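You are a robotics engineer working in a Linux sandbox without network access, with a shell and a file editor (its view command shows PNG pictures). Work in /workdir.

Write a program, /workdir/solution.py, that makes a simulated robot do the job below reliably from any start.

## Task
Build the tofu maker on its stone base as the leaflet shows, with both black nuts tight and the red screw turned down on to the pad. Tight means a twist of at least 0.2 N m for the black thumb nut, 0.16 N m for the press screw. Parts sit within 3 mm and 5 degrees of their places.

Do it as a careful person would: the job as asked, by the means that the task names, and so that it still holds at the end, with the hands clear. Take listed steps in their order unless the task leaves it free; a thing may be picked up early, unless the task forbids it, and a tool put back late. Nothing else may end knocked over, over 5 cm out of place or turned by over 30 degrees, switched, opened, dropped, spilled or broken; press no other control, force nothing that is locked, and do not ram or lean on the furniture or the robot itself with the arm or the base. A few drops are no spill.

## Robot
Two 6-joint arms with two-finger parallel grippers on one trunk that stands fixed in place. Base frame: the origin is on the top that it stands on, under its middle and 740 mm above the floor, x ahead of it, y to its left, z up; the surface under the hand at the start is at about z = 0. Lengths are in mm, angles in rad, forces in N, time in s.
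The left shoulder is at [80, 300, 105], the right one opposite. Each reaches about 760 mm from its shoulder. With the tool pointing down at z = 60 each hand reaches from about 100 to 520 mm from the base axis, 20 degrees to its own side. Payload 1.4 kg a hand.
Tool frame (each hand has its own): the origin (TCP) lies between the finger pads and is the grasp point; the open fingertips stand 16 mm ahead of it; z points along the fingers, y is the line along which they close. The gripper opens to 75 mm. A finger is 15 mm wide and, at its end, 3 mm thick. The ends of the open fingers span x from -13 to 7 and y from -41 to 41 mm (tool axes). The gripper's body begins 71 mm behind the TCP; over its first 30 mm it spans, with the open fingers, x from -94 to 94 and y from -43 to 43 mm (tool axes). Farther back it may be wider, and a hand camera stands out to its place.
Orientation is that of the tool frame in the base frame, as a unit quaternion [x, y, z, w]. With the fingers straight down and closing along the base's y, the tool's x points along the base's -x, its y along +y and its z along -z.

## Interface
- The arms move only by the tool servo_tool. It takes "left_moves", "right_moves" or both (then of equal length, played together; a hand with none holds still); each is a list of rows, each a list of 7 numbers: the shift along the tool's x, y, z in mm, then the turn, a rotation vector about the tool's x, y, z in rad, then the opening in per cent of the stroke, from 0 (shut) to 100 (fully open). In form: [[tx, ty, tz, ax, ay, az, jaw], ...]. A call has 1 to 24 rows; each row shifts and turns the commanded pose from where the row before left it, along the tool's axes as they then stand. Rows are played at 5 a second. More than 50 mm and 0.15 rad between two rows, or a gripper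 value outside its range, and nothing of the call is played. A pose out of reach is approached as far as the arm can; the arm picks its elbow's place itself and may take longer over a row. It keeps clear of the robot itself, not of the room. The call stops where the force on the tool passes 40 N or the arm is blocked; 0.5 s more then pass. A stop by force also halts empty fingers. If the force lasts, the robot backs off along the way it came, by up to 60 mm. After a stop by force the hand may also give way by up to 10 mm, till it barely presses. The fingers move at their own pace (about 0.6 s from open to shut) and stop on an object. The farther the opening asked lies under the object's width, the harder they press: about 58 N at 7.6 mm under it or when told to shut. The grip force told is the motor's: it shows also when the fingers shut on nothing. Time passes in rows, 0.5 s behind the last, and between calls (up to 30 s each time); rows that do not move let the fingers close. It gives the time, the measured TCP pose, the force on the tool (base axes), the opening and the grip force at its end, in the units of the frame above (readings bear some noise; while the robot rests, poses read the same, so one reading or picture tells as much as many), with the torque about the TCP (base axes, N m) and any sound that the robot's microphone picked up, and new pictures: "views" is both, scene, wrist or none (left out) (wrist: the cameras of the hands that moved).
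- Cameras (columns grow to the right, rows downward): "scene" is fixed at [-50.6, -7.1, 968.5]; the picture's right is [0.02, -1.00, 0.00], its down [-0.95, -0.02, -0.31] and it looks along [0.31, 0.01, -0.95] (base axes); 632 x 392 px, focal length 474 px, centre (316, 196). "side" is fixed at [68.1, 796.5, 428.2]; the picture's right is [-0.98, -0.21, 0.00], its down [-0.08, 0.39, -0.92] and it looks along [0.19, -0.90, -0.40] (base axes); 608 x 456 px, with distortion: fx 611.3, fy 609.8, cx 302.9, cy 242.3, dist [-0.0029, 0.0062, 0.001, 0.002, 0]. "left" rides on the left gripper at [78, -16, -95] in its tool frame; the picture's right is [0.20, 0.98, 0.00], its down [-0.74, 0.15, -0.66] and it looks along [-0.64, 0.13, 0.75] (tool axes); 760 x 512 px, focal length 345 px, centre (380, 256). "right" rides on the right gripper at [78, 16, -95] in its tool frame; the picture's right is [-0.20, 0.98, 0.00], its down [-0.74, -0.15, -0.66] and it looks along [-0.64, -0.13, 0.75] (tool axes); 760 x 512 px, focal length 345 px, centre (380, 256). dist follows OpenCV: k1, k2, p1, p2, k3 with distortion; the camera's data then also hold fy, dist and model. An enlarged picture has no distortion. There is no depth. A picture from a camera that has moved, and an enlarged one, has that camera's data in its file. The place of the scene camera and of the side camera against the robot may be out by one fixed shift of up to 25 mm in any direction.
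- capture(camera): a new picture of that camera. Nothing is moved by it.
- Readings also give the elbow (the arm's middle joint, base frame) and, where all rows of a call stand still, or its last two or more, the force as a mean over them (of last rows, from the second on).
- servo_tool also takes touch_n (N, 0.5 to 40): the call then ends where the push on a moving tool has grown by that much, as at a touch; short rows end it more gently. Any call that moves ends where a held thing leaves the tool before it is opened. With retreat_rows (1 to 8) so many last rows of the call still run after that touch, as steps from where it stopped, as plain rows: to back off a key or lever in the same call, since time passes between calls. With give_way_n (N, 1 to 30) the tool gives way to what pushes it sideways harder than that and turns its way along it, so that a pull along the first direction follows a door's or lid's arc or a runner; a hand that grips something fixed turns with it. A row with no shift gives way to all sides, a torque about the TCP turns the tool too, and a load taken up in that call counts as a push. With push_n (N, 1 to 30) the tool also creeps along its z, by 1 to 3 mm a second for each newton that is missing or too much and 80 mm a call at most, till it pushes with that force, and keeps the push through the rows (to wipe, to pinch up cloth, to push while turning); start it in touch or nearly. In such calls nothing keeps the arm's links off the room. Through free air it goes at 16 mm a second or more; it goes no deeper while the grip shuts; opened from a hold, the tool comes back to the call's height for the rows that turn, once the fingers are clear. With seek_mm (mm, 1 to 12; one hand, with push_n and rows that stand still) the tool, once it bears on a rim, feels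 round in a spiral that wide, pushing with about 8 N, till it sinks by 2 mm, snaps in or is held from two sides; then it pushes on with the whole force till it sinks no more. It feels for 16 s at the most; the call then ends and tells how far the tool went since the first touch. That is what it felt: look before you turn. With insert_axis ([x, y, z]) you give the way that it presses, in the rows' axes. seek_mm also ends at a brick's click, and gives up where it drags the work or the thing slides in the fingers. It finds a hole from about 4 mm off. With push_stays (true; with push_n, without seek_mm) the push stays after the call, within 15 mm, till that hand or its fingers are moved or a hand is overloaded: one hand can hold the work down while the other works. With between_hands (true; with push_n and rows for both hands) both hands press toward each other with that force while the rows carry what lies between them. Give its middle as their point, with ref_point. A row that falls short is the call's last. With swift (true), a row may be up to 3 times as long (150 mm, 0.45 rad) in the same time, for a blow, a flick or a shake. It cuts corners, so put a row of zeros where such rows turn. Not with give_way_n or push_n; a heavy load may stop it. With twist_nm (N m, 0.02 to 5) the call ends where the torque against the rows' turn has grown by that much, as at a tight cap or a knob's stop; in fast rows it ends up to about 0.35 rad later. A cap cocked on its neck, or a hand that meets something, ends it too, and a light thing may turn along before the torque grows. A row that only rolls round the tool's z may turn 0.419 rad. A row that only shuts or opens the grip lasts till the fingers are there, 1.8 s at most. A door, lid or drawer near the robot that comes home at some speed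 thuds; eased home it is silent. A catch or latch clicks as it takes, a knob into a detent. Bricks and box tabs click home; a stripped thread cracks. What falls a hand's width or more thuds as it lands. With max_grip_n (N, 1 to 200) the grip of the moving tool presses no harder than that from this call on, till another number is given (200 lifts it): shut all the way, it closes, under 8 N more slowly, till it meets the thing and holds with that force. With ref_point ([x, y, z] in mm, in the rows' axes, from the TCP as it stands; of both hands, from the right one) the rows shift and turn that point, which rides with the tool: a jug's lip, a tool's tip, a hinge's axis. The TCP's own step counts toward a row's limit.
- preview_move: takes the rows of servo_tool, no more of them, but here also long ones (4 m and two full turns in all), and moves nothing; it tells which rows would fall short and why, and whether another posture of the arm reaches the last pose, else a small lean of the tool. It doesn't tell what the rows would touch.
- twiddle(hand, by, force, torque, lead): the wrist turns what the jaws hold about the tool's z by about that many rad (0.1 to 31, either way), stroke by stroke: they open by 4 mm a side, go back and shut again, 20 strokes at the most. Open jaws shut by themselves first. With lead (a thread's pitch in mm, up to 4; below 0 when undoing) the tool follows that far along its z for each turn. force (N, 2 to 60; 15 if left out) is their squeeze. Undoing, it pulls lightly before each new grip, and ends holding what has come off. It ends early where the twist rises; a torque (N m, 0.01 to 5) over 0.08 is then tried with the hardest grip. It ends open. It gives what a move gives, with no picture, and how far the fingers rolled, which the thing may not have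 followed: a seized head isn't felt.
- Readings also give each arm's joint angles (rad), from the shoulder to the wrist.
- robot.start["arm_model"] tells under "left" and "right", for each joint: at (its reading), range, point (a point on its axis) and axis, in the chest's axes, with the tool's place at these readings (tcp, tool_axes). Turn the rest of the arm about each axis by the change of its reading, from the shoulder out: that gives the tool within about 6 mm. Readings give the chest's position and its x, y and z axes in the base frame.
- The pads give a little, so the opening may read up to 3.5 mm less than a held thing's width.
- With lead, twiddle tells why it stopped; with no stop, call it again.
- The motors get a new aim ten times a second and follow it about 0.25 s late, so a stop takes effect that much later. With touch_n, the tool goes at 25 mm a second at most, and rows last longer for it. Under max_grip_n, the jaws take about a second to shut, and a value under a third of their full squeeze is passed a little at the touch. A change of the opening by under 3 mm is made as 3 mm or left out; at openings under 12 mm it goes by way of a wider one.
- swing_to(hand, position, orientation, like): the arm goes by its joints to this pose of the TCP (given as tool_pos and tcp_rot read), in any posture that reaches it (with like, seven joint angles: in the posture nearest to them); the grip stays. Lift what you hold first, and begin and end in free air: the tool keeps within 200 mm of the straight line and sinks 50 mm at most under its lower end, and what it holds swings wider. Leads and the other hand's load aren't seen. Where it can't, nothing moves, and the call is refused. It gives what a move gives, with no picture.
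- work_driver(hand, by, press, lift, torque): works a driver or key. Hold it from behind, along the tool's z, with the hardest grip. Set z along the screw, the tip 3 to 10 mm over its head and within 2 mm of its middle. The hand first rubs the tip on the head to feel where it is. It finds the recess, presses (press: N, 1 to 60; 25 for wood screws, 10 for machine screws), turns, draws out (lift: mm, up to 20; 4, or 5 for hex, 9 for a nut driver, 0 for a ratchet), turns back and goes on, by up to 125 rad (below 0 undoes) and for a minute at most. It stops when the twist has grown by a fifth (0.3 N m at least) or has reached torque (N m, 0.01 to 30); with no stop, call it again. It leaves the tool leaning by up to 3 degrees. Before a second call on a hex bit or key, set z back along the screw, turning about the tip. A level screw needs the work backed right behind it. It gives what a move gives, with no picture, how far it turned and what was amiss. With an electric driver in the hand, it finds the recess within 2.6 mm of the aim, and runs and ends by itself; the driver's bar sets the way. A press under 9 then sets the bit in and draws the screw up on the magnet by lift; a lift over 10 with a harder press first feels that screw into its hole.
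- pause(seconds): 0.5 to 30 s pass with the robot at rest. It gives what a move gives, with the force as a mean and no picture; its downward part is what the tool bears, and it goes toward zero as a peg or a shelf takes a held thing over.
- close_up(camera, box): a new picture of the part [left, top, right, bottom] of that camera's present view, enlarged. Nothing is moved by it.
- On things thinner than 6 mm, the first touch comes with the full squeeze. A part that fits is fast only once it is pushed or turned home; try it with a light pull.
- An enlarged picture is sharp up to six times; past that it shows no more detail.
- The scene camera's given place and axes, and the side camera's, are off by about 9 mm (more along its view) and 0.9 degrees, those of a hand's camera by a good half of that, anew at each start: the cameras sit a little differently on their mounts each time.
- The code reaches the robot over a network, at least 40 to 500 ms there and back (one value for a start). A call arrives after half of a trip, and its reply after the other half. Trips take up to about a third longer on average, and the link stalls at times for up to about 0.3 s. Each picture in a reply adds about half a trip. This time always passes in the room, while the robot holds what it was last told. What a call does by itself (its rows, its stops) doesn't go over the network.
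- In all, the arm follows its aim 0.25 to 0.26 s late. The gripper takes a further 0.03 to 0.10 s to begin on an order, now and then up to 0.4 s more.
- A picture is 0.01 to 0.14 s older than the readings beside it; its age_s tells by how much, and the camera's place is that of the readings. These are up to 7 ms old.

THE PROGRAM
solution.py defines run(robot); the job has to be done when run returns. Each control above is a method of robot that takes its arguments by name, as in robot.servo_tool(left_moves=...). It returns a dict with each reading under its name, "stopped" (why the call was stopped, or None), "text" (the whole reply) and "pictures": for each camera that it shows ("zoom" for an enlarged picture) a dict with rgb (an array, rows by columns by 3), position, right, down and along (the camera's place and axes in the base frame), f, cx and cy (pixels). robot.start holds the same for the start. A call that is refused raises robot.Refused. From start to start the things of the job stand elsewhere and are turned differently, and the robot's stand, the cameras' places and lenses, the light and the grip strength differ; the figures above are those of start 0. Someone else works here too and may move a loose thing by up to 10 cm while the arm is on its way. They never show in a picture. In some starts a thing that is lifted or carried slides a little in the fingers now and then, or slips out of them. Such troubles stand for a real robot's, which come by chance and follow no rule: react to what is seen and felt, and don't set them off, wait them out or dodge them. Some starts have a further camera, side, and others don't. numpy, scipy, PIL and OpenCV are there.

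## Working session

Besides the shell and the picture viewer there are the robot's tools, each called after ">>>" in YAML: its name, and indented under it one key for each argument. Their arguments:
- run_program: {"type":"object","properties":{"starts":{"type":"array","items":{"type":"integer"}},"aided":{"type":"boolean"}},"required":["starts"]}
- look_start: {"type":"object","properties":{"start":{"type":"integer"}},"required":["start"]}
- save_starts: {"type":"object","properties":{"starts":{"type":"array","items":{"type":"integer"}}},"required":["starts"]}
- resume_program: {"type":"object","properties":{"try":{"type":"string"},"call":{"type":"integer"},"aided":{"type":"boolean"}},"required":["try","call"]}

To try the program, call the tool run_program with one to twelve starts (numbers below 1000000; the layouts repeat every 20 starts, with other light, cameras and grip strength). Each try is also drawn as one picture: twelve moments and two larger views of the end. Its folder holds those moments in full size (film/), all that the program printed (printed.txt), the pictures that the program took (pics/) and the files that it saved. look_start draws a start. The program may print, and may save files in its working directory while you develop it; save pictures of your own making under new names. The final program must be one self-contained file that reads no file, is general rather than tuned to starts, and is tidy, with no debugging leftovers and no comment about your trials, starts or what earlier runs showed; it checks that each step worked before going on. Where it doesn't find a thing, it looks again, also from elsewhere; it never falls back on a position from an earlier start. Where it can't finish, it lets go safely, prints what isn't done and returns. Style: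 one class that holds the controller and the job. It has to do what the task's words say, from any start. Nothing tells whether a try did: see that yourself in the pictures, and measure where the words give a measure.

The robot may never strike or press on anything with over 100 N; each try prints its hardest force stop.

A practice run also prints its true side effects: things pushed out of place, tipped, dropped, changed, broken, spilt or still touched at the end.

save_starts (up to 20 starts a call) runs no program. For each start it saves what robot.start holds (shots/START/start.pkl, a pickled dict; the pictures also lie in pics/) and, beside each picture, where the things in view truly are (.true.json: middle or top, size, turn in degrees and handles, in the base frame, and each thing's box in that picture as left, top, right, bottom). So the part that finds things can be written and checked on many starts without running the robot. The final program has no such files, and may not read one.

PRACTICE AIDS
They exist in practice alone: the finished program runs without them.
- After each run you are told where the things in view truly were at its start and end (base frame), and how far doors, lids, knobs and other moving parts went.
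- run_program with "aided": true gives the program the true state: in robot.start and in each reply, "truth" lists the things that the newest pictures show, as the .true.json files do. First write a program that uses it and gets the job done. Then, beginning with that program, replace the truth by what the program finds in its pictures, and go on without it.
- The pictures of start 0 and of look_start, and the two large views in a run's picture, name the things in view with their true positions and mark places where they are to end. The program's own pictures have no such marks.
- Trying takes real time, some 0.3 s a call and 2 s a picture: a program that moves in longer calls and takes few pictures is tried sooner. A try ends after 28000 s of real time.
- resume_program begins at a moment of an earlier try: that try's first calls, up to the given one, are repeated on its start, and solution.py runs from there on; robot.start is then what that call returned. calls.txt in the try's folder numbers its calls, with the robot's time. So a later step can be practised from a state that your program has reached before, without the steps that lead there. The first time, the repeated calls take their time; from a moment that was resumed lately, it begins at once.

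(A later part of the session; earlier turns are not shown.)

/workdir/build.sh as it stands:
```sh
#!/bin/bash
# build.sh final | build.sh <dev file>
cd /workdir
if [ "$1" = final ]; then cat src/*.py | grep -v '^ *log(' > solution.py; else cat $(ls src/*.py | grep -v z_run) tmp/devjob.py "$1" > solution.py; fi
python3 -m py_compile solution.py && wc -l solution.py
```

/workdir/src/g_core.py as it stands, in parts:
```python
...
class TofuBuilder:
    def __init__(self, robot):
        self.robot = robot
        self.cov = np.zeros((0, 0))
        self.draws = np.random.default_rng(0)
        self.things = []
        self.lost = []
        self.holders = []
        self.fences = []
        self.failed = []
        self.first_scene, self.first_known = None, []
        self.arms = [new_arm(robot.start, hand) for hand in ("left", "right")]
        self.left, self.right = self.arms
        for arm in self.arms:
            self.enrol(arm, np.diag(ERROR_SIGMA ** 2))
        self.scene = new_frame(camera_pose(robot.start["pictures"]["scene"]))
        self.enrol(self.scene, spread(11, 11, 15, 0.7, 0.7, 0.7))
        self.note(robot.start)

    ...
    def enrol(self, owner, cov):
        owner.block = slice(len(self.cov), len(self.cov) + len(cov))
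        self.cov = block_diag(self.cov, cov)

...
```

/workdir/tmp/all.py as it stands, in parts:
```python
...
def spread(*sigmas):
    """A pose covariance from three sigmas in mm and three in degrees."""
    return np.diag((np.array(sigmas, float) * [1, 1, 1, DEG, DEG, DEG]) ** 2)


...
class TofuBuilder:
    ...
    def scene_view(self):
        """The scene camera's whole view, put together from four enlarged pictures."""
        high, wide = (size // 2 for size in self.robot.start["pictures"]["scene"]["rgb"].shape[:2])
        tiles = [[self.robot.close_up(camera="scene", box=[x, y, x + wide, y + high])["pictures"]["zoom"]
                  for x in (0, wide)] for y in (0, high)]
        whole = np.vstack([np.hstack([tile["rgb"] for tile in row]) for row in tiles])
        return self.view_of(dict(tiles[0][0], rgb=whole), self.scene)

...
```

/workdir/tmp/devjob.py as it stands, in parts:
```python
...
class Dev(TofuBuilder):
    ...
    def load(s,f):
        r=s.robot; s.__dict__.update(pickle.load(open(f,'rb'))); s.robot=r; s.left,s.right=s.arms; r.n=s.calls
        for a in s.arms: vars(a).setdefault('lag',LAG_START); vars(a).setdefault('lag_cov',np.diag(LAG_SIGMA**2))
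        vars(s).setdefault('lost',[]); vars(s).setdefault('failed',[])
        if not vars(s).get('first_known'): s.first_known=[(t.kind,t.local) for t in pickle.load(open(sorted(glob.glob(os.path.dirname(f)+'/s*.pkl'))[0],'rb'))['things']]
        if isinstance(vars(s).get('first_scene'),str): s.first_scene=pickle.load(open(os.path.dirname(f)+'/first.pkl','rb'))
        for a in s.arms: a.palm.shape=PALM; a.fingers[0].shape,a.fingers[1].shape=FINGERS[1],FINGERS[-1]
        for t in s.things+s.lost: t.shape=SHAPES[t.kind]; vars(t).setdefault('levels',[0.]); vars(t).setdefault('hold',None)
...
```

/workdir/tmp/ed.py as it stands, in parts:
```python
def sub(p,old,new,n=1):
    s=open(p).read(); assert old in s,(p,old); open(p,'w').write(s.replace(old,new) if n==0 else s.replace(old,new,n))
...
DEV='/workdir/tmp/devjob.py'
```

```bash
cd /workdir && cat src/j_turn.py src/k_job.py src/z_run.py; cat tmp/devjob.py tmp/full.py tmp/drop2.py tmp/ed.py
```

```text
    # ------------------------------------------------------------ screwing
    # The wrist cannot point straight down at this height, so the leaning hand swings round the thread's axis.

    def facing(self, arm, seat, height, angle):
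        """A threaded part's pose at a height over its seat, turned by an angle from the way that the arm reaches out."""
        out = seat[:3, 3] - arm.linkage.point[0]
        return flat_pose(*(seat[:3, 3] + Z * height), np.arctan2(out[1], out[0]) + angle)

    def widest_swing(self, arm, seat, height, grip, choices):
        """The first of the angles (deg) to which the hand can swing either way."""
        for angle in np.array(choices) * DEG:
            if all(angles_for(arm, self.facing(arm, seat, height, way * angle) @ grip) is not None for way in (1, -1)):
                return angle
        raise Trouble("the %s hand has no room to turn" % arm.hand)

    def swing(self, arm, start, grip, by, sink=0.0, load=0.0, **options):
        """Sets the jaws, then turns the hand about the upright axis of a pose as it sinks; tells if the twist stopped it."""
        count = int(abs(by) / 0.125) + 1
        steps = [start @ flat_pose(0, 0, -sink * s, by * s) @ grip for s in np.arange(1, count + 1) / count]
        path = path_through(arm, steps, arm.angles)
        if path is None:
            raise Trouble("a pose is out of the %s arm's reach" % arm.hand)
        stopped = self.play(arm, [None] + aims_for(arm, path[1:] + strain(arm, start[:3, 3], -Z * load)), **options)
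        log("swing", round(by / DEG), stopped, d6(gap(steps[-1], arm.tool.local)), arm.force, arm.torque.round(2).tolist(), arm.opening, self.robot.last["t"])
        return stopped

    def holds_fast(self, arm):
        """Tells whether what is in the hand stays down under a light pull."""
        height, point = arm.tool.local[2, 3], world(arm.held)[:3, 3]
        self.play(arm, [slack_aim(arm, arm.angles) + strain(arm, point, Z * pull) for pull in (0, 2.5, 5, 7)], rest=1)
        self.relax(arm)
        log("pull", arm.tool.local[2, 3] - height, arm.force)
        return arm.tool.local[2, 3] - height < 2.5

    def start_thread(self, arm, seat):
        """Sets what is held on its thread and turns it till that holds it; then leaves it to the thread."""
        spec, unveer = HOLDS[arm.held.kind], flat_pose(0, 0, 0, np.pi - yaw_of(arm.held.hold.grip))
        for _ in range(3):
            grip = unveer @ inverse(arm.held.local)
            first = self.widest_swing(arm, seat(), spec.entry + 16, grip, range(60, 0, -10)) - 5 * DEG
            self.lower(arm, lambda: self.facing(arm, seat(), 0, first) @ unveer, spec.entry, spec.free_at, spec.home)
            height, grip = self.offset_from(arm, seat())[2], unveer @ inverse(arm.held.local)
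            last = self.widest_swing(arm, seat(), height, grip, (60, 45, 30, 15))
            self.swing(arm, self.facing(arm, seat(), height, first), grip, -first - last, load=3.0, look=True)
            if self.holds_fast(arm):
                return self.inspect(self.let_go(arm, spec.gape, 1))
        raise Trouble("the %s does not take on its thread" % arm.held.kind)

    def regrip(self, arm, thing, seat, grip, most, look=False):
        """Opens the fingers and swings them back round a part, lobe by lobe, up to an angle; gives that angle."""
        ahead = self.facing(arm, seat, max(thing.local[2, 3] - seat[2, 3], 0), 0)
        now = wrap(yaw_of(arm.tool.local @ inverse(grip)) - yaw_of(ahead))
        by = min((most + 8 * DEG - now) // (60 * DEG) * 60 * DEG, most - now)
        arm.jaw = HOLDS[thing.kind].width + 16
        self.swing(arm, ahead @ flat_pose(0, 0, 0, now), grip, by)
        wanted = ahead @ flat_pose(0, 0, 0, now + by) @ grip
        miss = gap(arm.tool.local, wanted)[:3]
        arm.command = shifted(arm.command, -0.6 * miss)
        if look or np.linalg.norm(miss) > 2:
            self.glide(arm, wanted, 5, look=look, free=False)
        return now + by

    def run_down(self, arm, thing, seat, grip, free):
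        """Turns a started part in light strokes till it meets its seat; adds the twists read as it ran to free."""
        thread = THREADS[thing.kind]
        for count in range(50):
            half = self.widest_swing(arm, seat(), max(thing.local[2, 3] - seat()[2, 3], 0), grip, (60, 45, 30))
            first = self.regrip(arm, thing, seat(), grip, half, look=count % 3 == 0)
            height = max(thing.local[2, 3] - seat()[2, 3], 0)
            start, arm.jaw = self.facing(arm, seat(), height, first), 0
            stopped = self.swing(arm, start, grip, -first - half, min(height, thread.pitch * (first + half) / (2 * np.pi)),
                                 max_grip_n=thread.squeeze, twist_nm=0.15)
            if not -4.5 < arm.opening - HOLDS[thing.kind].width < 5:
                raise Trouble("the fingers do not close on the " + thing.kind)
            yaw = yaw_of(arm.tool.local @ inverse(grip))
            height = max(height - thread.pitch * wrap(yaw_of(start) - yaw) / (2 * np.pi), 0)
            thing.local = flat_pose(*(seat()[:3, 3] + Z * height), yaw)
            self.loosen(thing, spread(0.1, 0.1, 0.3, 0.1, 0.1, 3))
            if stopped or height < 0.3 and count % 6 == 5:
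                return
            free.append(arm.torque[2])
        raise Trouble("the %s does not run down" % thing.kind)

    def tighten(self, arm, thing, seat, grip, free):
        """Turns a seated part on in small steps; tells whether it took its twist. Free is the reading with no twist."""
        tight = THREADS[thing.kind].tight
        self.regrip(arm, thing, seat(), grip, 55 * DEG, look=True)
        self.set_jaw(arm, 0, max_grip_n=200)
        aim, start, twists = present_aim(arm), arm.angles, [0.0]
        about, held = thing.local[:3, 3], arm.tool.local
        for angle in np.arange(1.5, 60, 1.5) * DEG:
            angles = angles_for(arm, pose(about, turn(-Z * angle)) @ pose(-about) @ held, start)
            if angles is None:
                break
            self.play(arm, [aim + angles - start], rest=2)
            twists.append(arm.torque[2] - free)
            if twists[-1] > tight:
                self.play(arm, [], rest=2)
                twists.append(arm.torque[2] - free)
            log("tight", round(angle / DEG, 1), d6(gap(held, arm.tool.local)), arm.force, np.round(twists[-2:], 2).tolist(), arm.opening)
            if min(twists[-2:]) > tight:
                return True
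        return False

    def on_thread(self, thing, seat):
        offset = thing.local[:3, 3] - seat[:3, 3]
        return thing.fall is None and np.hypot(*offset[:2]) < 4 and -4 < offset[2] < HOLDS[thing.kind].home

    def screw_on(self, thing, seat):
        """Fetches a threaded part unless it is on its thread, turns it down to the seat that seat() gives, and tightens it."""
        arm, spec = self.left, HOLDS[thing.kind]
        grip, free = spec.grips[0][1], []
        if not self.on_thread(thing, seat()):
            self.start_thread(self.fetch(thing, seat()), seat)
        if not self.on_thread(thing, seat()):
            raise Trouble("the %s is not on its thread" % thing.kind)
        height = thing.local[2, 3] - seat()[2, 3]
        angle = wrap(yaw_of(thing.local) - yaw_of(self.facing(arm, seat(), 0, 0)), 60 * DEG)
        self.relocate(thing, self.facing(arm, seat(), height, angle), spread(0.5, 0.5, 1, 0.1, 0.1, 3))
        self.travel(arm, self.facing(arm, seat(), height + 35, angle) @ grip, spec.width + 16)
        self.steer(arm, lambda: self.facing(arm, seat(), height + 20, angle) @ grip, (3, 4, 2))
        self.steer(arm, lambda: self.facing(arm, seat(), height, angle) @ grip, (2, 2, 2))
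        try:
            for _ in range(5):
                self.run_down(arm, thing, seat, grip, free)
                if self.tighten(arm, thing, seat, grip, np.median(free or [0.1])):
                    break
            else:
                raise Trouble("the %s does not come tight" % thing.kind)
        finally:
            thing.fall, thing.levels = 0, [seat()[2, 3]]
            self.relax(arm)
            self.set_jaw(arm, spec.width + 16, rest=2)
            self.lift(arm, 30)
        self.inspect(thing)
        log("SET", thing.kind, thing.local[:3, 3] - seat()[:3, 3])
        if thing.fall is not None or not self.sits(thing.local, thing.kind, seat(), 3):
            raise Trouble("the %s is not down on its seat" % thing.kind)

    # ------------------------------------------------------------ the job

    def on_base(self, x, y, z, yaw=0.0):
        return self.named("base")[0].local @ flat_pose(x, y, z, yaw)

    def over_base(self, thing, point=(0, 0, 0)):
        """Where a point of a thing lies in the base's frame."""
        return apply(inverse(self.on_base(0, 0, 0)) @ world(thing), point)

    def plate_place(self):
        return self.on_base(0, 0, SLAB_TOP)

    def long_wall_place(self, side):
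        """Midway between plate and rail, and in line with the other long wall."""
        others = [self.over_base(wall)[0] for wall in self.named("long wall", True)]
        plate = self.over_base(self.named("plate")[0])
        return self.on_base(np.clip(sum(others[:1]), -1, 1), side * LONG_WALL_Y + np.clip(plate[1], -1, 1) / 2, SLAB_TOP)

    def short_wall_place(self, end):
        """Across the notches of both long walls."""
        notches = [max((self.over_base(wall, (way * SHORT_WALL_X, 0, 45)) for way in (1, -1)), key=lambda p: end * p[0])
                   for wall in self.named("long wall")]
        middle, across = np.mean(notches, axis=0), notches[0] - notches[1]
        return self.on_base(*middle[:2], SLAB_TOP, np.arctan2(across[1], across[0]))

    def board_place(self):
        """As near to the base's middle as the walls allow."""
        middle = np.array([np.mean([self.over_base(wall, Z * 55)[axis] for wall in self.named(kind)])
                           for axis, kind in enumerate(("short wall", "long wall"))])
        return self.on_base(*(middle - np.clip(middle, -0.7, 0.7)), SLAB_TOP + WALL_HEIGHT - 12)

    def pad_place(self):
        return self.on_base(*self.over_base(self.named("board")[0], Z * 32)[:2], SLAB_TOP + WALL_HEIGHT + 20)

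    def beam_place(self):
        return self.on_base(0, 0, SHOULDER)

    def nut_place(self, end):
        return self.on_base(end * POST_X, 0, SHOULDER + 20)

    def screw_place(self):
        return self.on_base(*self.over_base(self.named("beam")[0], Z * 20)[:2], SLAB_TOP + WALL_HEIGHT + 36)

    def steps(self):
        """The leaflet's steps in their order: a kind of part, and what gives its place."""
        return [("plate", self.plate_place),
                ("long wall", partial(self.long_wall_place, 1)), ("long wall", partial(self.long_wall_place, -1)),
                ("short wall", partial(self.short_wall_place, 1)), ("short wall", partial(self.short_wall_place, -1)),
                ("board", self.board_place), ("pad", self.pad_place), ("beam", self.beam_place),
                ("nut", partial(self.nut_place, 1)), ("nut", partial(self.nut_place, -1)), ("screw", self.screw_place)]

    def next_step(self):
        for kind, place in self.steps():
            if not any(np.linalg.norm(thing.local[:3, 3] - place()[:3, 3]) < 15 for thing in self.named(kind, True)):
                return kind, place
        return None

    def install(self, kind, place):
        """Sets in a part of a kind: one that has been handled if there is one, or else the nearest."""
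        thing = min(self.named(kind, False),
                    key=lambda thing: (thing.hold is None, np.linalg.norm(thing.local[:3, 3] - place()[:3, 3])))
        (self.screw_on if kind in THREADS else self.set_in)(thing, place)
        thing.placed = True

    def advance(self):
        """Does the first step that is not done; tells whether there was one."""
        self.take_stock()
        step = self.next_step()
        if step:
            self.install(*step)
        return bool(step)

    def persist(self, action, tries=8):
        """Does an action, beginning it anew after each mishap."""
        for left in reversed(range(tries)):
            try:
                return action()
            except (Trouble, self.robot.Refused) as trouble:
                log("TROUBLE", self.robot.n, trouble)
                print("%s; %s" % (trouble, "trying again" if left else "giving up"))
        raise Trouble("too many mishaps")

    def withdraw(self):
        """Sets down whatever is held and takes the hands clear."""
        for arm in self.arms:
            if arm.held:
                self.put_back(arm)
            self.park(arm)

    def build(self):
        try:
            for arm in self.arms:
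                self.calibrate(arm)
            self.persist(self.survey, 3)
            if all(self.persist(self.advance) for _ in range(2 * len(KIT))):
                raise Trouble("parts keep coming out of their places")
            print("The tofu maker is built.")
        except Trouble as trouble:
            undone = self.missing() + [thing.kind for thing in self.things if not thing.placed]
            print("Not done (%s): %s." % (trouble, ", ".join(kind for kind in undone if kind != "base")))
        with suppress(Trouble):
            self.persist(self.withdraw, 3)


def run(robot):
    TofuBuilder(robot).build()


# ======================= dev only
import pickle, time, traceback, os, glob
np.set_printoptions(precision=1,suppress=True,linewidth=170)
NAMES={'tofu maker base':'base','drain plate':'plate','long mould wall':'long wall','short mould wall':'short wall','pressing board':'board','pressure pad':'pad','cross beam':'beam','black thumb nut':'nut','press screw':'screw'}
SHORT={'base':'B','plate':'P','long wall':'L','short wall':'S','board':'Bd','pad':'Pd','beam':'Bm','nut':'N','screw':'Sc'}
def d6(v): return np.r_[v[:3],v[3:]/DEG]
LOG=[None]; SAVE=[True]
def log(*a):
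    if LOG[0] is None: LOG[0]=open('log.txt','w')
    print(*a,file=LOG[0],flush=True)
def overlay(view,bodies,blockers,scale=1):
    im=cv2.resize(view.rgb[...,::-1],None,fx=scale,fy=scale,interpolation=cv2.INTER_CUBIC).copy()
    for b in bodies:
        s=outline(view,b,blockers)
        for p,a,l,lb in zip(s.pixel,s.along,s.length,s.limb):
            q=[tuple((((p+k*a*min(l,14)*0.25)+0.5)*scale*16-8).astype(int).tolist()) for k in(-1,1)]
            cv2.line(im,q[0],q[1],(0,255,0) if lb else (255,255,0),1,cv2.LINE_AA,4)
    return im
def bare(r):
    return dict(r,pictures={c:{k:v for k,v in p.items() if k!='rgb'} for c,p in r.get('pictures',{}).items()})
class Counting:
    def __init__(s,r):
        s._r=r; s.n=0; s.start=r.start; s.Refused=r.Refused; s.last=r.start; s.truth=r.start.get('truth')
        s.f=open('rec.pkl','wb') if SAVE[0] else None
        if s.f: pickle.dump(('start',{},bare(r.start)),s.f)
    def __getattr__(s,k):
        f=getattr(s._r,k)
        def g(**kw):
            s.n+=1
            try: r=f(**kw)
            except s.Refused as e:
                if s.f: pickle.dump((k,kw,str(e)),s.f); s.f.flush()
                raise
            if s.f: pickle.dump((k,kw,bare(r)),s.f); s.f.flush()
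            if 't' in r: s.last=r
            if r.get('truth'): s.truth=r['truth']
            extra=[l for l in r.get('text','').split('\n') if l and not l.startswith(('t:','left_','right_','chest','left joints','right joints','taken'))]
            if extra and k=='servo_tool': log(f'  #{s.n} TEXT',extra)
            return r
        return g
class Dev(TofuBuilder):
    def __init__(s,robot):
        super().__init__(Counting(robot))
    def from_truth(s):
        for t in s.robot.start['truth']:
            if t['name'] in NAMES:
                k=NAMES[t['name']]
                s.add_thing(k,flat_pose(*t['centre'][:2],t['foot_top_z'][0],t['yaw']*DEG),spread(1,1,1,3,3,3) if k=='screw' else spread(1,1,.6,.8,.3,1) if 'wall' in k else spread(1,1,.05,.03,.03,1))
    def err(s,b):
        T=world(b); ts=[t for t in s.robot.truth or [] if NAMES.get(t['name'])==b.kind]
        if not ts: return ''
        c=apply(T,(b.shape.skin.min(0)+b.shape.skin.max(0))/2)
        t=min(ts,key=lambda t:np.linalg.norm(c[:2]-t['centre'][:2])); z=apply(T,b.shape.skin)[:,2].min()
        return '(%.0f %.0f %.0f%s)'%(*(c[:2]-t['centre'][:2]),z-t['foot_top_z'][0],' tilt%s'%t['tilt'] if t.get('tilt') else '')
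    def observe(s,views,*a,**k):
        t0=time.process_time(); r=super().observe(views,*a,**k)
        if SAVE[0]: cv2.imwrite(f'o{s.robot.n:04d}.jpg',overlay(views[0],s.things,s.things))
        log(f'  #{s.robot.n} t={s.robot.last["t"]} cpu{time.process_time()-t0:.1f} seen',' '.join(f"{SHORT[b.kind]}{int(b.share*100)}{s.err(b) if any(b is x for x in r) else '!'}" for b in s.things if b.share and b.parent is None))
        return r
    def track(s,arm):
        h=arm.held.local; super().track(arm); d=d6(between(np.eye(4),arm.held.local@inverse(h)))
        log(f'  #{s.robot.n} held {arm.held.kind} {arm.held.share:.2f} op {arm.opening} grip {s.robot.last[arm.hand+"_grip_force"]}',d,s.err(arm.held),'SLID' if np.abs(d).max()>3 else '')
    def pick(s,arm,thing,hold):
        log('PICK',arm.hand,thing.kind,thing.local[:3,3]); return super().pick(arm,thing,hold)
    def follow(s,arm,path,*a,**k):
        r=super().follow(arm,path,*a,**k)
        log(f'#{s.robot.n} {arm.hand} at',arm.tool.local[:3,3],'miss',d6(gap(arm.tool.local,true_pose(arm,path[-1]))),'F',arm.force)
        return r
    def discover(s,view):
        t0=time.process_time(); super().discover(view); log('DISCOVER cpu %.1f missing'%(time.process_time()-t0),s.missing())
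    def follow_lead(s,scene,thing,spot):
        s._views=[]; log('FOLLOW',thing.kind,spot[:3,3],spot[:3,2]); r=super().follow_lead(scene,thing,spot)
        if SAVE[0]:
            lite=lambda v:dict(rgb=v.rgb,f=v.f,centre=v.centre,cam=world(v.frame),hands=[world(h) for h in v.hands])
            pickle.dump(dict(kind=thing.kind,views=[lite(v) for v in [scene]+s._views],things=[(t.kind,t.local) for t in s.things],truth=s.robot.truth,last=thing.local,lead=spot,first=lite(s.first_scene),first_known=s.first_known,found=r and r.place),open('h%04d.pkl'%s.robot.n,'wb'))
            if r:
                b=new_frame(r.place,None,thing.shape); cv2.imwrite('h%04d.jpg'%s.robot.n,np.hstack([overlay(v,[b],s.things+[b]) for v in s._views]))
        if r: h=thing.local; thing.local=r.place; log('FOUND',thing.kind,r.place[:3,3],'z axis',r.place[:3,2].round(2).tolist(),'%.2f'%r.share,s.err(thing)); thing.local=h
        del s._views
        return r
    def marked(s,view,kind):
        v=super().marked(view,kind); getattr(s,'_views',[]).append(v); return v
    def advance(s):
        if SAVE[0]: s.dump('s%04d'%s.robot.n)
        return super().advance()
    def install(s,kind,place):
        log('INSTALL',kind,'call',s.robot.n,'t',s.robot.last['t'],'cpu %.0f'%time.process_time())
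        return super().install(kind,place)
    def dump(s,name):
        r=s.robot; s.robot=None; v=[(a,a.__dict__.pop('view',None)) for a in s.arms]
        sh=[(t,t.shape) for t in s.things+s.lost]; fs=s.first_scene
        if fs is not None:
            if not os.path.exists('first.pkl'): pickle.dump(fs,open('first.pkl','wb'))
            s.first_scene=os.path.abspath('first.pkl')
        for t,_ in sh: t.shape=None
        pickle.dump(dict({k:v for k,v in s.__dict__.items() if not callable(v)},calls=r.n),open(name+'.pkl','wb')); s.robot=r
        for t,x in sh: t.shape=x
        s.first_scene=fs
        for a,x in v: a.view=x
    def load(s,f):
        r=s.robot; s.__dict__.update(pickle.load(open(f,'rb'))); s.robot=r; s.left,s.right=s.arms; r.n=s.calls
        for a in s.arms: vars(a).setdefault('lag',LAG_START); vars(a).setdefault('lag_cov',np.diag(LAG_SIGMA**2))
        vars(s).setdefault('lost',[]); vars(s).setdefault('failed',[])
        if not vars(s).get('first_known'): s.first_known=[(t.kind,t.local) for t in pickle.load(open(sorted(glob.glob(os.path.dirname(f)+'/s*.pkl'))[0],'rb'))['things']]
        if isinstance(vars(s).get('first_scene'),str): s.first_scene=pickle.load(open(os.path.dirname(f)+'/first.pkl','rb'))
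        for a in s.arms: a.palm.shape=PALM; a.fingers[0].shape,a.fingers[1].shape=FINGERS[1],FINGERS[-1]
        for t in s.things+s.lost: t.shape=SHAPES[t.kind]; vars(t).setdefault('levels',[0.]); vars(t).setdefault('hold',None)
    def carry_on(s):
        s.survey=lambda:None; s.calibrate=lambda a:None
        s.build()
def run(robot):
    s=Dev(robot)
    try: s.build()
    except Exception as e: traceback.print_exc(file=LOG[0]); print('CRASH',s.robot.n,repr(e))
    log('END',s.robot.n,s.robot.last['t'],time.process_time())
class Drop(Dev):
    def plan(s,seed,p):
        s.rng=np.random.default_rng(seed); s.todo=[k for k in KIT[1:] if s.rng.uniform()<p.get(k,0.3)]; s.count=None
    def pick(s,arm,thing,hold):
        s.count=None
        r=super().pick(arm,thing,hold)
        if thing.kind in s.todo and not hold.slant and s.rng.uniform()<0.75 and getattr(s,'spared',None) is not thing:
            s.todo.remove(thing.kind); s.count=int(s.rng.integers(3)); s.spared=thing
        return r
    def play(s,arm,aims,*a,**k):
        if arm.held and s.count is not None and len(aims)>2:
            s.count-=1
            if s.count<0:
                s.count=None; super().play(arm,aims[:int(s.rng.integers(1,len(aims)))])
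                t=s.release(arm,0); s.set_jaw(arm,min(75,arm.opening+14),rest=3); s.forget(t)
                log('DROP',t.kind,t.local[:3,3]); print('DROP',t.kind,t.local[:3,3].round().astype(int).tolist())
                raise Trouble('let go')
        return super().play(arm,aims,*a,**k)
    def recover(s,thing):
        super().recover(thing); print(' found',thing.local[:3,3].round().astype(int).tolist(),int(np.arccos(thing.local[2,2])/DEG),s.err(thing))
def run(robot):
    s=Drop(robot); s.plan(int(abs(robot.start['left_tool_pos'][0]*10+robot.start['right_tool_pos'][2]*1000)),{'board':0.25,'beam':0.3,'plate':0.35,'pad':0.6,'screw':0.7,'nut':0.4})
    try: s.build()
    except Exception as e: traceback.print_exc(file=LOG[0]); print('CRASH',s.robot.n,repr(e))
    log('END',s.robot.n,s.robot.last['t'],time.process_time())
def sub(p,old,new,n=1):
    s=open(p).read(); assert old in s,(p,old); open(p,'w').write(s.replace(old,new) if n==0 else s.replace(old,new,n))
def span(p,a,b,new):
    s=open(p).read(); i=s.index(a); j=s.index(b,i) if b else len(s); open(p,'w').write(s[:i]+new+s[j:])
A,B,C,D,E,F,G,H,I,J,K=['/workdir/src/'+n+'.py' for n in 'a_math b_shape c_parts d_fit e_arm f_find g_core h_find i_handle j_turn k_job'.split()]
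DEV='/workdir/tmp/devjob.py'
```

```bash
cd /workdir && cat > tmp/e1.py <<'EOF'
import sys; sys.path.insert(0,'/workdir/tmp')
from ed import *
sub(H,'''        high, wide = (size // 2 for size in self.robot.start["pictures"]["scene"]["rgb"].shape[:2])
''','''        high, wide = (size // 2 for size in self.scene_size)
''')
sub(G,'''        self.enrol(self.scene, spread(11, 11, 15, 0.7, 0.7, 0.7))
''','''        self.scene_size = robot.start["pictures"]["scene"]["rgb"].shape[:2]
        self.enrol(self.scene, spread(11, 11, 15, 0.7, 0.7, 0.7))
''')
sub(DEV,"vars(s).setdefault('lost',[]);","vars(s).setdefault('scene_size',(392,632)); vars(s).setdefault('lost',[]);")
EOF
python3 tmp/e1.py && ./build.sh final && python3 -c "
import pickle,glob
for f in sorted(glob.glob('/workdir/shots/*/start.pkl'))[:30]:
    d=pickle.load(open(f,'rb')); print(f.split('/')[-2],d['pictures']['scene']['rgb'].shape,end='; ')
"
```

```text
2375 solution.py
0 (392, 632, 3); 1 (392, 632, 3); 10 (392, 632, 3); 100 (392, 632, 3); 101 (392, 632, 3); 1019 (392, 632, 3); 102 (392, 632, 3); 103 (392, 632, 3); 104 (392, 632, 3); 105 (392, 632, 3); 106 (392, 632, 3); 107 (392, 632, 3); 11 (392, 632, 3); 119 (392, 632, 3); 12 (392, 632, 3); 13 (392, 632, 3); 14 (392, 632, 3); 15 (392, 632, 3); 16 (392, 632, 3); 17 (392, 632, 3); 18 (392, 632, 3); 19 (392, 632, 3); 2 (392, 632, 3); 20 (392, 632, 3); 21 (392, 632, 3); 22 (392, 632, 3); 24 (392, 632, 3); 25 (392, 632, 3); 3 (392, 632, 3); 32 (392, 632, 3); 
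```

>>> run_program:
  starts: [205,207,215,218,201,202,213,216]

```text
start 205: the program ran to its end; ended at 1475 s after 614 calls; force stops 0; side effects: none; picture: runs/036_start205/film.png
truly, at the start (base frame, mm): tofu maker base middle [329.0, 131.0, 88.0], turned -95.0 degrees; drain plate middle [216.0, -99.0, 6.0], turned -104.0 degrees; long mould wall middle [395.0, -271.0, 40.0], turned 4.0 degrees; short mould wall middle [390.0, -183.0, 40.0], turned 4.0 degrees; long mould wall middle [398.0, -315.0, 40.0], turned 4.0 degrees; short mould wall middle [393.0, -227.0, 40.0], turned 4.0 degrees; pressing board middle [164.0, 146.0, 20.0], turned -62.0 degrees; pressure pad middle [133.0, -47.0, 8.0], turned -73.0 degrees; cross beam middle [452.0, 125.0, 10.0], turned -91.0 degrees; black thumb nut middle [414.0, -57.0, 8.0], turned -60.0 degrees; black thumb nut middle [332.0, -41.0, 8.0], turned -61.0 degrees; press screw middle [223.0, 342.0, 41.0], turned -123.0 degrees; drying rack middle [394.0, -249.0, 10.0], turned 4.0 degrees; screw stand middle [223.0, 342.0, 16.0], turned -123.0 degrees; green leaf glass middle [305.0, 460.0, 38.0], turned -90.0 degrees; amber tea flask middle [210.0, 460.0, 33.0], turned -90.0 degrees
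truly, at the end (base frame, mm): tofu maker base middle [329.0, 131.0, 88.0], turned -95.0 degrees; drain plate middle [328.0, 130.0, 38.0], turned -95.0 degrees; long mould wall middle [291.0, 133.0, 62.0], turned 85.0 degrees; short mould wall middle [332.0, 191.0, 62.0], turned 175.0 degrees; long mould wall middle [364.0, 127.0, 62.0], turned 85.0 degrees; short mould wall middle [322.0, 69.0, 62.0], turned 175.0 degrees; pressing board middle [328.0, 131.0, 100.0], turned -94.0 degrees; pressure pad middle [327.0, 132.0, 120.0], turned -83.0 degrees; cross beam middle [329.0, 131.0, 152.0], turned -95.0 degrees; black thumb nut middle [320.0, 23.0, 170.0], turned -53.0 degrees; black thumb nut middle [337.0, 239.0, 170.0], turned 27.0 degrees; press screw middle [329.0, 131.0, 163.0], turned -167.0 degrees; green leaf glass middle [305.0, 460.0, 38.0], turned -90.0 degrees; screw stand middle [221.0, 342.0, 16.0], turned -124.0 degrees; amber tea flask middle [210.0, 460.0, 33.0], turned -90.0 degrees; drying rack middle [394.0, -249.0, 10.0], turned 4.0 degrees
The tofu maker is built.

start 207: the program ran to its end; ended at 1619 s after 619 calls; force stops 0; side effects: none; picture: runs/036_start207/film.png
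truly, at the start (base frame, mm): tofu maker base middle [332.0, 128.0, 88.0], turned -93.0 degrees; drain plate middle [212.0, -36.0, 6.0], turned -87.0 degrees; long mould wall middle [333.0, -264.0, 40.0], turned 14.0 degrees; short mould wall middle [312.0, -179.0, 40.0], turned 14.0 degrees; long mould wall middle [344.0, -307.0, 40.0], turned 14.0 degrees; short mould wall middle [323.0, -222.0, 40.0], turned 14.0 degrees; pressing board middle [180.0, 185.0, 20.0], turned -84.0 degrees; pressure pad middle [118.0, 33.0, 8.0], turned -74.0 degrees; cross beam middle [444.0, 194.0, 10.0], turned -94.0 degrees; black thumb nut middle [451.0, -52.0, 8.0], turned -78.0 degrees; black thumb nut middle [339.0, -42.0, 8.0], turned -101.0 degrees; press screw middle [362.0, 341.0, 41.0], turned -102.0 degrees; screw stand middle [362.0, 341.0, 16.0], turned -102.0 degrees; drying rack middle [328.0, -243.0, 10.0], turned 14.0 degrees; green leaf glass middle [305.0, 460.0, 38.0], turned -90.0 degrees; tofu maker leaflet middle [595.0, -125.0, 133.0], turned -89.0 degrees
truly, at the end (base frame, mm): tofu maker base middle [332.0, 128.0, 88.0], turned -93.0 degrees; drain plate middle [332.0, 127.0, 38.0], turned -93.0 degrees; long mould wall middle [295.0, 130.0, 62.0], turned 87.0 degrees; short mould wall middle [335.0, 188.0, 62.0], turned 177.0 degrees; long mould wall middle [368.0, 125.0, 62.0], turned 87.0 degrees; short mould wall middle [329.0, 67.0, 62.0], turned 177.0 degrees; pressing board middle [332.0, 128.0, 100.0], turned 87.0 degrees; pressure pad middle [333.0, 127.0, 120.0], turned -28.0 degrees; cross beam middle [331.0, 127.0, 152.0], turned -93.0 degrees; black thumb nut middle [327.0, 20.0, 170.0], turned -85.0 degrees; black thumb nut middle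 [337.0, 235.0, 170.0], turned -56.0 degrees; press screw middle [331.0, 127.0, 163.0], turned -108.0 degrees; green leaf glass middle [305.0, 460.0, 38.0], turned -90.0 degrees; screw stand middle [361.0, 339.0, 16.0], turned -102.0 degrees; amber tea flask middle [210.0, 460.0, 33.0], turned -90.0 degrees; drying rack middle [328.0, -243.0, 10.0], turned 14.0 degrees
The tofu maker is built.

start 215: the program ran to its end; ended at 1451 s after 583 calls; force stops 0; side effects: none; picture: runs/036_start215/film.png
truly, at the start (base frame, mm): tofu maker base middle [334.0, 137.0, 88.0], turned -95.0 degrees; drain plate middle [233.0, -82.0, 6.0], turned -91.0 degrees; long mould wall middle [263.0, -274.0, 40.0], turned -3.0 degrees; short mould wall middle [268.0, -186.0, 40.0], turned -3.0 degrees; long mould wall middle [261.0, -318.0, 40.0], turned -3.0 degrees; short mould wall middle [265.0, -230.0, 40.0], turned -3.0 degrees; pressing board middle [159.0, 93.0, 20.0], turned -78.0 degrees; pressure pad middle [159.0, -104.0, 8.0], turned -98.0 degrees; cross beam middle [454.0, 113.0, 10.0], turned -85.0 degrees; black thumb nut middle [421.0, -50.0, 8.0], turned -82.0 degrees; black thumb nut middle [371.0, -46.0, 8.0], turned -90.0 degrees; press screw middle [358.0, 326.0, 41.0], turned -114.0 degrees; screw stand middle [358.0, 326.0, 16.0], turned -114.0 degrees; drying rack middle [264.0, -252.0, 10.0], turned -3.0 degrees; green leaf glass middle [305.0, 460.0, 38.0], turned -90.0 degrees; amber tea flask middle [210.0, 460.0, 33.0], turned -90.0 degrees
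truly, at the end (base frame, mm): tofu maker base middle [334.0, 137.0, 88.0], turned -95.0 degrees; drain plate middle [333.0, 136.0, 38.0], turned -95.0 degrees; long mould wall middle [296.0, 140.0, 62.0], turned 85.0 degrees; short mould wall middle [338.0, 198.0, 62.0], turned 175.0 degrees; long mould wall middle [370.0, 133.0, 62.0], turned 85.0 degrees; short mould wall middle [328.0, 75.0, 62.0], turned 175.0 degrees; pressing board middle [332.0, 137.0, 100.0], turned 85.0 degrees; pressure pad middle [332.0, 138.0, 120.0], turned -124.0 degrees; cross beam middle [333.0, 136.0, 152.0], turned -95.0 degrees; black thumb nut middle [324.0, 29.0, 170.0], turned -89.0 degrees; black thumb nut middle [343.0, 245.0, 170.0], turned -88.0 degrees; press screw middle [333.0, 136.0, 163.0], turned -46.0 degrees; green leaf glass middle [305.0, 460.0, 38.0], turned -90.0 degrees; screw stand middle [357.0, 325.0, 16.0], turned -114.0 degrees; amber tea flask middle [210.0, 460.0, 33.0], turned -90.0 degrees; drying rack middle [264.0, -252.0, 10.0], turned -3.0 degrees
The tofu maker is built.

start 218: the program ran to its end; ended at 1439 s after 604 calls; force stops 0; side effects: none; picture: runs/036_start218/film.png
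truly, at the start (base frame, mm): tofu maker base middle [335.0, 137.0, 88.0], turned -91.0 degrees; drain plate middle [286.0, -68.0, 6.0], turned -72.0 degrees; long mould wall middle [269.0, -262.0, 40.0], turned 0.0 degrees; short mould wall middle [268.0, -174.0, 40.0], turned 0.0 degrees; long mould wall middle [269.0, -306.0, 40.0], turned 0.0 degrees; short mould wall middle [269.0, -218.0, 40.0], turned 0.0 degrees; pressing board middle [204.0, 150.0, 20.0], turned -81.0 degrees; pressure pad middle [207.0, -31.0, 8.0], turned -117.0 degrees; cross beam middle [440.0, 139.0, 10.0], turned -92.0 degrees; black thumb nut middle [367.0, -40.0, 8.0], turned -104.0 degrees; black thumb nut middle [388.0, -98.0, 8.0], turned -100.0 degrees; press screw middle [390.0, 350.0, 41.0], turned -60.0 degrees; screw stand middle [390.0, 350.0, 16.0], turned -60.0 degrees; drying rack middle [269.0, -240.0, 10.0], turned 0.0 degrees; green leaf glass middle [305.0, 460.0, 38.0], turned -90.0 degrees; amber tea flask middle [210.0, 460.0, 33.0], turned -90.0 degrees
truly, at the end (base frame, mm): tofu maker base middle [335.0, 137.0, 88.0], turned -91.0 degrees; drain plate middle [334.0, 137.0, 38.0], turned -91.0 degrees; long mould wall middle [297.0, 138.0, 62.0], turned -91.0 degrees; short mould wall middle [335.0, 198.0, 62.0], turned 179.0 degrees; long mould wall middle [371.0, 137.0, 62.0], turned -91.0 degrees; short mould wall middle [333.0, 77.0, 62.0], turned 179.0 degrees; pressing board middle [334.0, 137.0, 100.0], turned -91.0 degrees; pressure pad middle [335.0, 137.0, 120.0], turned -146.0 degrees; cross beam middle [334.0, 138.0, 152.0], turned -91.0 degrees; black thumb nut middle [336.0, 245.0, 170.0], turned -100.0 degrees; black thumb nut middle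 [334.0, 29.0, 170.0], turned -67.0 degrees; press screw middle [334.0, 138.0, 163.0], turned -45.0 degrees; green leaf glass middle [305.0, 460.0, 38.0], turned -90.0 degrees; screw stand middle [389.0, 349.0, 16.0], turned -60.0 degrees; amber tea flask middle [210.0, 460.0, 33.0], turned -90.0 degrees; drying rack middle [269.0, -240.0, 10.0], turned 0.0 degrees
The tofu maker is built.

start 201: the program ran to its end; ended at 1452 s after 591 calls; force stops 0; side effects: none; picture: runs/036_start201/film.png
truly, at the start (base frame, mm): tofu maker base middle [331.0, 126.0, 88.0], turned -90.0 degrees; drain plate middle [260.0, -80.0, 6.0], turned -102.0 degrees; long mould wall middle [324.0, -277.0, 40.0], turned -2.0 degrees; short mould wall middle [327.0, -189.0, 40.0], turned -2.0 degrees; long mould wall middle [323.0, -321.0, 40.0], turned -2.0 degrees; short mould wall middle [325.0, -233.0, 40.0], turned -2.0 degrees; pressing board middle [185.0, 210.0, 20.0], turned -74.0 degrees; pressure pad middle [181.0, -17.0, 8.0], turned -82.0 degrees; cross beam middle [449.0, 133.0, 10.0], turned -89.0 degrees; black thumb nut middle [405.0, -52.0, 8.0], turned -109.0 degrees; black thumb nut middle [456.0, -91.0, 8.0], turned -97.0 degrees; press screw middle [365.0, 339.0, 41.0], turned -98.0 degrees; screw stand middle [365.0, 339.0, 16.0], turned -98.0 degrees; drying rack middle [325.0, -255.0, 10.0], turned -2.0 degrees; green leaf glass middle [305.0, 460.0, 38.0], turned -90.0 degrees; amber tea flask middle [210.0, 460.0, 33.0], turned -90.0 degrees
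truly, at the end (base frame, mm): tofu maker base middle [331.0, 126.0, 88.0], turned -90.0 degrees; drain plate middle [331.0, 127.0, 38.0], turned -90.0 degrees; long mould wall middle [293.0, 126.0, 62.0], turned 90.0 degrees; short mould wall middle [330.0, 187.0, 62.0], turned -180.0 degrees; long mould wall middle [367.0, 127.0, 62.0], turned 90.0 degrees; short mould wall middle [330.0, 66.0, 62.0], turned -180.0 degrees; pressing board middle [331.0, 128.0, 100.0], turned -90.0 degrees; pressure pad middle [331.0, 128.0, 120.0], turned -111.0 degrees; cross beam middle [331.0, 127.0, 152.0], turned -91.0 degrees; black thumb nut middle [331.0, 234.0, 170.0], turned -92.0 degrees; black thumb nut middle [330.0, 18.0, 170.0], turned -87.0 degrees; press screw middle [331.0, 127.0, 163.0], turned -48.0 degrees; green leaf glass middle [305.0, 460.0, 38.0], turned -90.0 degrees; screw stand middle [363.0, 339.0, 16.0], turned -99.0 degrees; amber tea flask middle [210.0, 460.0, 33.0], turned -90.0 degrees; drying rack middle [325.0, -255.0, 10.0], turned -1.0 degrees
The tofu maker is built.

start 202: the program ran to its end; ended at 1643 s after 624 calls; force stops 0; side effects: none; picture: runs/036_start202/film.png
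truly, at the start (base frame, mm): tofu maker base middle [334.0, 134.0, 88.0], turned -97.0 degrees; drain plate middle [248.0, -87.0, 6.0], turned -92.0 degrees; long mould wall middle [237.0, -268.0, 40.0], turned -7.0 degrees; short mould wall middle [249.0, -181.0, 40.0], turned -7.0 degrees; long mould wall middle [232.0, -311.0, 40.0], turned -7.0 degrees; short mould wall middle [243.0, -224.0, 40.0], turned -7.0 degrees; pressing board middle [161.0, 127.0, 20.0], turned -105.0 degrees; pressure pad middle [147.0, -17.0, 8.0], turned -107.0 degrees; cross beam middle [447.0, 130.0, 10.0], turned -90.0 degrees; black thumb nut middle [425.0, -68.0, 8.0], turned -66.0 degrees; black thumb nut middle [312.0, -48.0, 8.0], turned -81.0 degrees; press screw middle [354.0, 335.0, 41.0], turned -100.0 degrees; screw stand middle [354.0, 335.0, 16.0], turned -100.0 degrees; drying rack middle [240.0, -246.0, 10.0], turned -7.0 degrees; green leaf glass middle [305.0, 460.0, 38.0], turned -90.0 degrees; amber tea flask middle [210.0, 460.0, 33.0], turned -90.0 degrees
truly, at the end (base frame, mm): tofu maker base middle [334.0, 134.0, 88.0], turned -97.0 degrees; drain plate middle [334.0, 134.0, 38.0], turned -97.0 degrees; long mould wall middle [297.0, 139.0, 62.0], turned 83.0 degrees; short mould wall middle [341.0, 194.0, 62.0], turned 172.0 degrees; long mould wall middle [370.0, 129.0, 62.0], turned 83.0 degrees; short mould wall middle [325.0, 73.0, 62.0], turned 172.0 degrees; pressing board middle [334.0, 133.0, 100.0], turned 83.0 degrees; pressure pad middle [333.0, 133.0, 120.0], turned -114.0 degrees; cross beam middle [334.0, 134.0, 152.0], turned -97.0 degrees; black thumb nut middle [321.0, 27.0, 170.0], turned -68.0 degrees; black thumb nut middle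 [348.0, 241.0, 170.0], turned -64.0 degrees; press screw middle [334.0, 134.0, 163.0], turned -56.0 degrees; green leaf glass middle [305.0, 460.0, 38.0], turned -90.0 degrees; screw stand middle [352.0, 336.0, 16.0], turned -100.0 degrees; amber tea flask middle [210.0, 460.0, 33.0], turned -90.0 degrees; drying rack middle [240.0, -247.0, 10.0], turned -8.0 degrees
the left arm was stopped: out of reach; trying again
The tofu maker is built.

start 213: the program ran to its end; ended at 1631 s after 649 calls; force stops 0; side effects: none; picture: runs/036_start213/film.png
truly, at the start (base frame, mm): tofu maker base middle [341.0, 151.0, 88.0], turned -88.0 degrees; drain plate middle [289.0, -79.0, 6.0], turned -73.0 degrees; long mould wall middle [263.0, -266.0, 40.0], turned -2.0 degrees; short mould wall middle [266.0, -178.0, 40.0], turned -2.0 degrees; long mould wall middle [261.0, -310.0, 40.0], turned -2.0 degrees; short mould wall middle [264.0, -222.0, 40.0], turned -2.0 degrees; pressing board middle [165.0, 113.0, 20.0], turned -118.0 degrees; pressure pad middle [197.0, -28.0, 8.0], turned -67.0 degrees; cross beam middle [451.0, 73.0, 10.0], turned -91.0 degrees; black thumb nut middle [367.0, -32.0, 8.0], turned -107.0 degrees; black thumb nut middle [405.0, -139.0, 8.0], turned -69.0 degrees; press screw middle [380.0, 359.0, 41.0], turned -108.0 degrees; screw stand middle [380.0, 359.0, 16.0], turned -108.0 degrees; drying rack middle [263.0, -244.0, 10.0], turned -2.0 degrees; green leaf glass middle [305.0, 460.0, 38.0], turned -90.0 degrees; amber tea flask middle [210.0, 460.0, 33.0], turned -90.0 degrees
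truly, at the end (base frame, mm): tofu maker base middle [341.0, 151.0, 88.0], turned -88.0 degrees; drain plate middle [341.0, 150.0, 38.0], turned 92.0 degrees; long mould wall middle [304.0, 150.0, 62.0], turned 91.0 degrees; short mould wall middle [339.0, 212.0, 62.0], turned -179.0 degrees; long mould wall middle [378.0, 152.0, 62.0], turned 91.0 degrees; short mould wall middle [342.0, 89.0, 62.0], turned -179.0 degrees; pressing board middle [341.0, 152.0, 100.0], turned -88.0 degrees; pressure pad middle [341.0, 153.0, 120.0], turned -87.0 degrees; cross beam middle [341.0, 150.0, 152.0], turned -88.0 degrees; black thumb nut middle [337.0, 259.0, 170.0], turned -89.0 degrees; black thumb nut middle [345.0, 43.0, 170.0], turned -40.0 degrees; press screw middle [341.0, 150.0, 163.0], turned -43.0 degrees; green leaf glass middle [305.0, 460.0, 38.0], turned -90.0 degrees; screw stand middle [379.0, 359.0, 16.0], turned -108.0 degrees; amber tea flask middle [210.0, 460.0, 33.0], turned -90.0 degrees; drying rack middle [263.0, -244.0, 10.0], turned -2.0 degrees
the plate is not seen where it was; trying again
The tofu maker is built.

start 216: the program ran to its end; ended at 1755 s after 722 calls; force stops 0; side effects: none; picture: runs/036_start216/film.png
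truly, at the start (base frame, mm): tofu maker base middle [330.0, 128.0, 88.0], turned -92.0 degrees; drain plate middle [254.0, -85.0, 6.0], turned -79.0 degrees; long mould wall middle [250.0, -268.0, 40.0], turned -6.0 degrees; short mould wall middle [259.0, -181.0, 40.0], turned -6.0 degrees; long mould wall middle [246.0, -312.0, 40.0], turned -6.0 degrees; short mould wall middle [255.0, -225.0, 40.0], turned -6.0 degrees; pressing board middle [173.0, 159.0, 20.0], turned -94.0 degrees; pressure pad middle [160.0, -11.0, 8.0], turned -64.0 degrees; cross beam middle [434.0, 147.0, 10.0], turned -89.0 degrees; black thumb nut middle [411.0, -47.0, 8.0], turned -78.0 degrees; black thumb nut middle [368.0, -145.0, 8.0], turned -110.0 degrees; press screw middle [172.0, 280.0, 41.0], turned -82.0 degrees; drying rack middle [253.0, -247.0, 10.0], turned -6.0 degrees; green leaf glass middle [305.0, 460.0, 38.0], turned -90.0 degrees; screw stand middle [172.0, 280.0, 16.0], turned -82.0 degrees; amber tea flask middle [210.0, 460.0, 33.0], turned -90.0 degrees
truly, at the end (base frame, mm): tofu maker base middle [330.0, 128.0, 88.0], turned -92.0 degrees; drain plate middle [330.0, 128.0, 38.0], turned 88.0 degrees; long mould wall middle [292.0, 130.0, 62.0], turned 88.0 degrees; short mould wall middle [331.0, 189.0, 62.0], turned 178.0 degrees; long mould wall middle [366.0, 127.0, 62.0], turned 88.0 degrees; short mould wall middle [327.0, 68.0, 62.0], turned 178.0 degrees; pressing board middle [330.0, 128.0, 100.0], turned -92.0 degrees; pressure pad middle [329.0, 128.0, 120.0], turned -79.0 degrees; cross beam middle [330.0, 128.0, 152.0], turned -92.0 degrees; black thumb nut middle [334.0, 236.0, 170.0], turned -69.0 degrees; black thumb nut middle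 [327.0, 20.0, 170.0], turned -78.0 degrees; press screw middle [330.0, 128.0, 163.0], turned -129.0 degrees; green leaf glass middle [305.0, 460.0, 38.0], turned -90.0 degrees; amber tea flask middle [210.0, 460.0, 33.0], turned -90.0 degrees; drying rack middle [252.0, -247.0, 10.0], turned -5.0 degrees; screw stand middle [173.0, 278.0, 16.0], turned -82.0 degrees
the plate is not seen where it was; trying again
the right arm was stopped: out of reach; trying again
the right arm was stopped: out of reach; trying again
The tofu maker is built.
```

View /workdir/runs/036_start216/film.png

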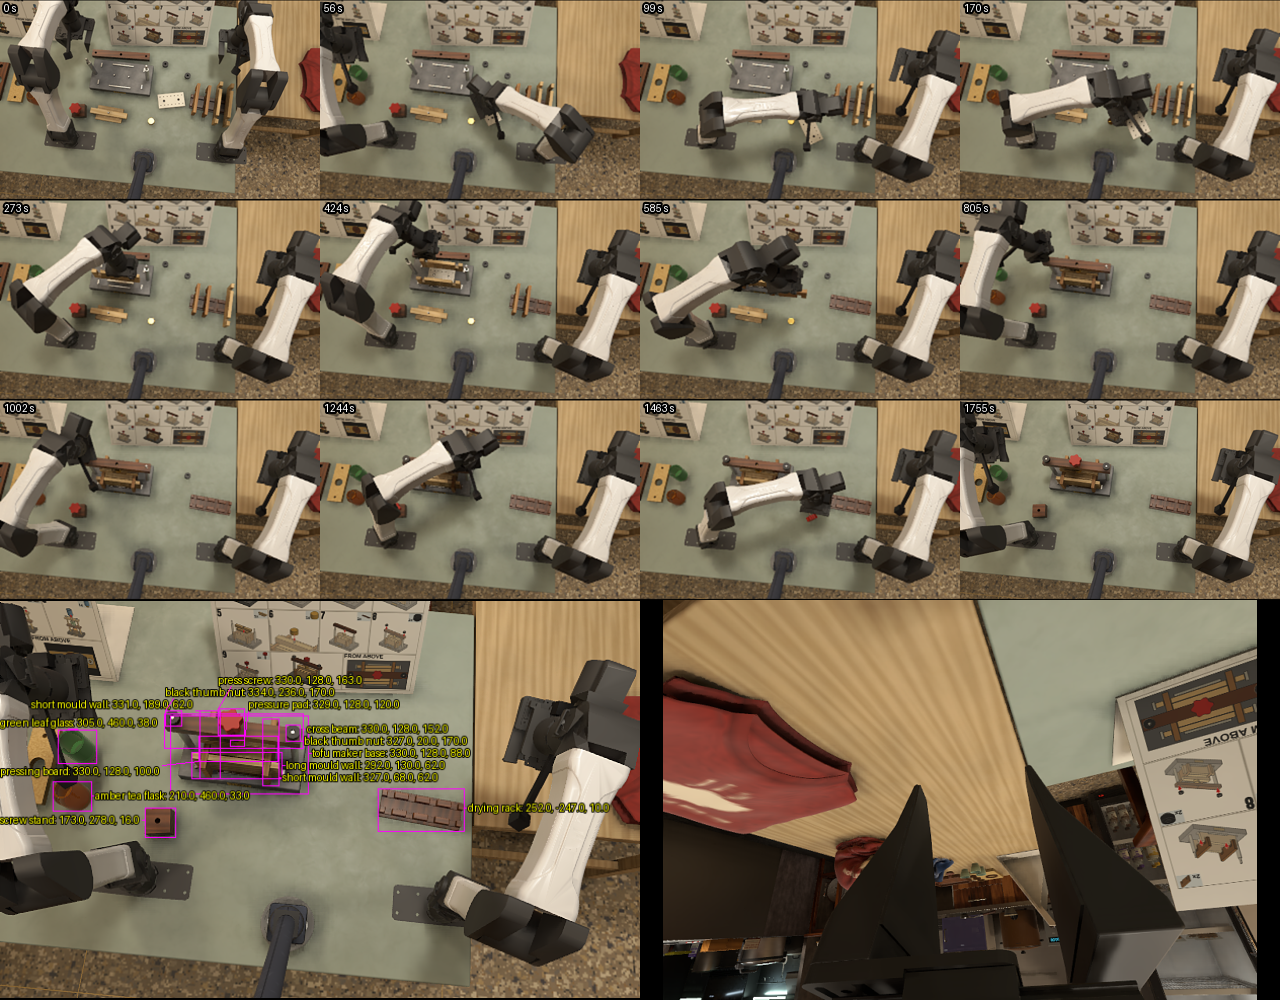

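```bash
cd /workdir && cp -r src src_036 && cp solution.py solution_036.py && ls runs/036_start216 && head -5 runs/036_start216/calls.txt && grep -n -i -E "reach|short|stopp" runs/036_start216/calls.txt runs/036_start202/calls.txt | cut -c1-300 | head
```

```text
calls.txt
film
film.png
pics
printed.txt
solution.py
1 2.2 s servo_tool
2 4.0 s servo_tool
3 5.8 s servo_tool
4 7.6 s servo_tool
5 7.7 s close_up
```

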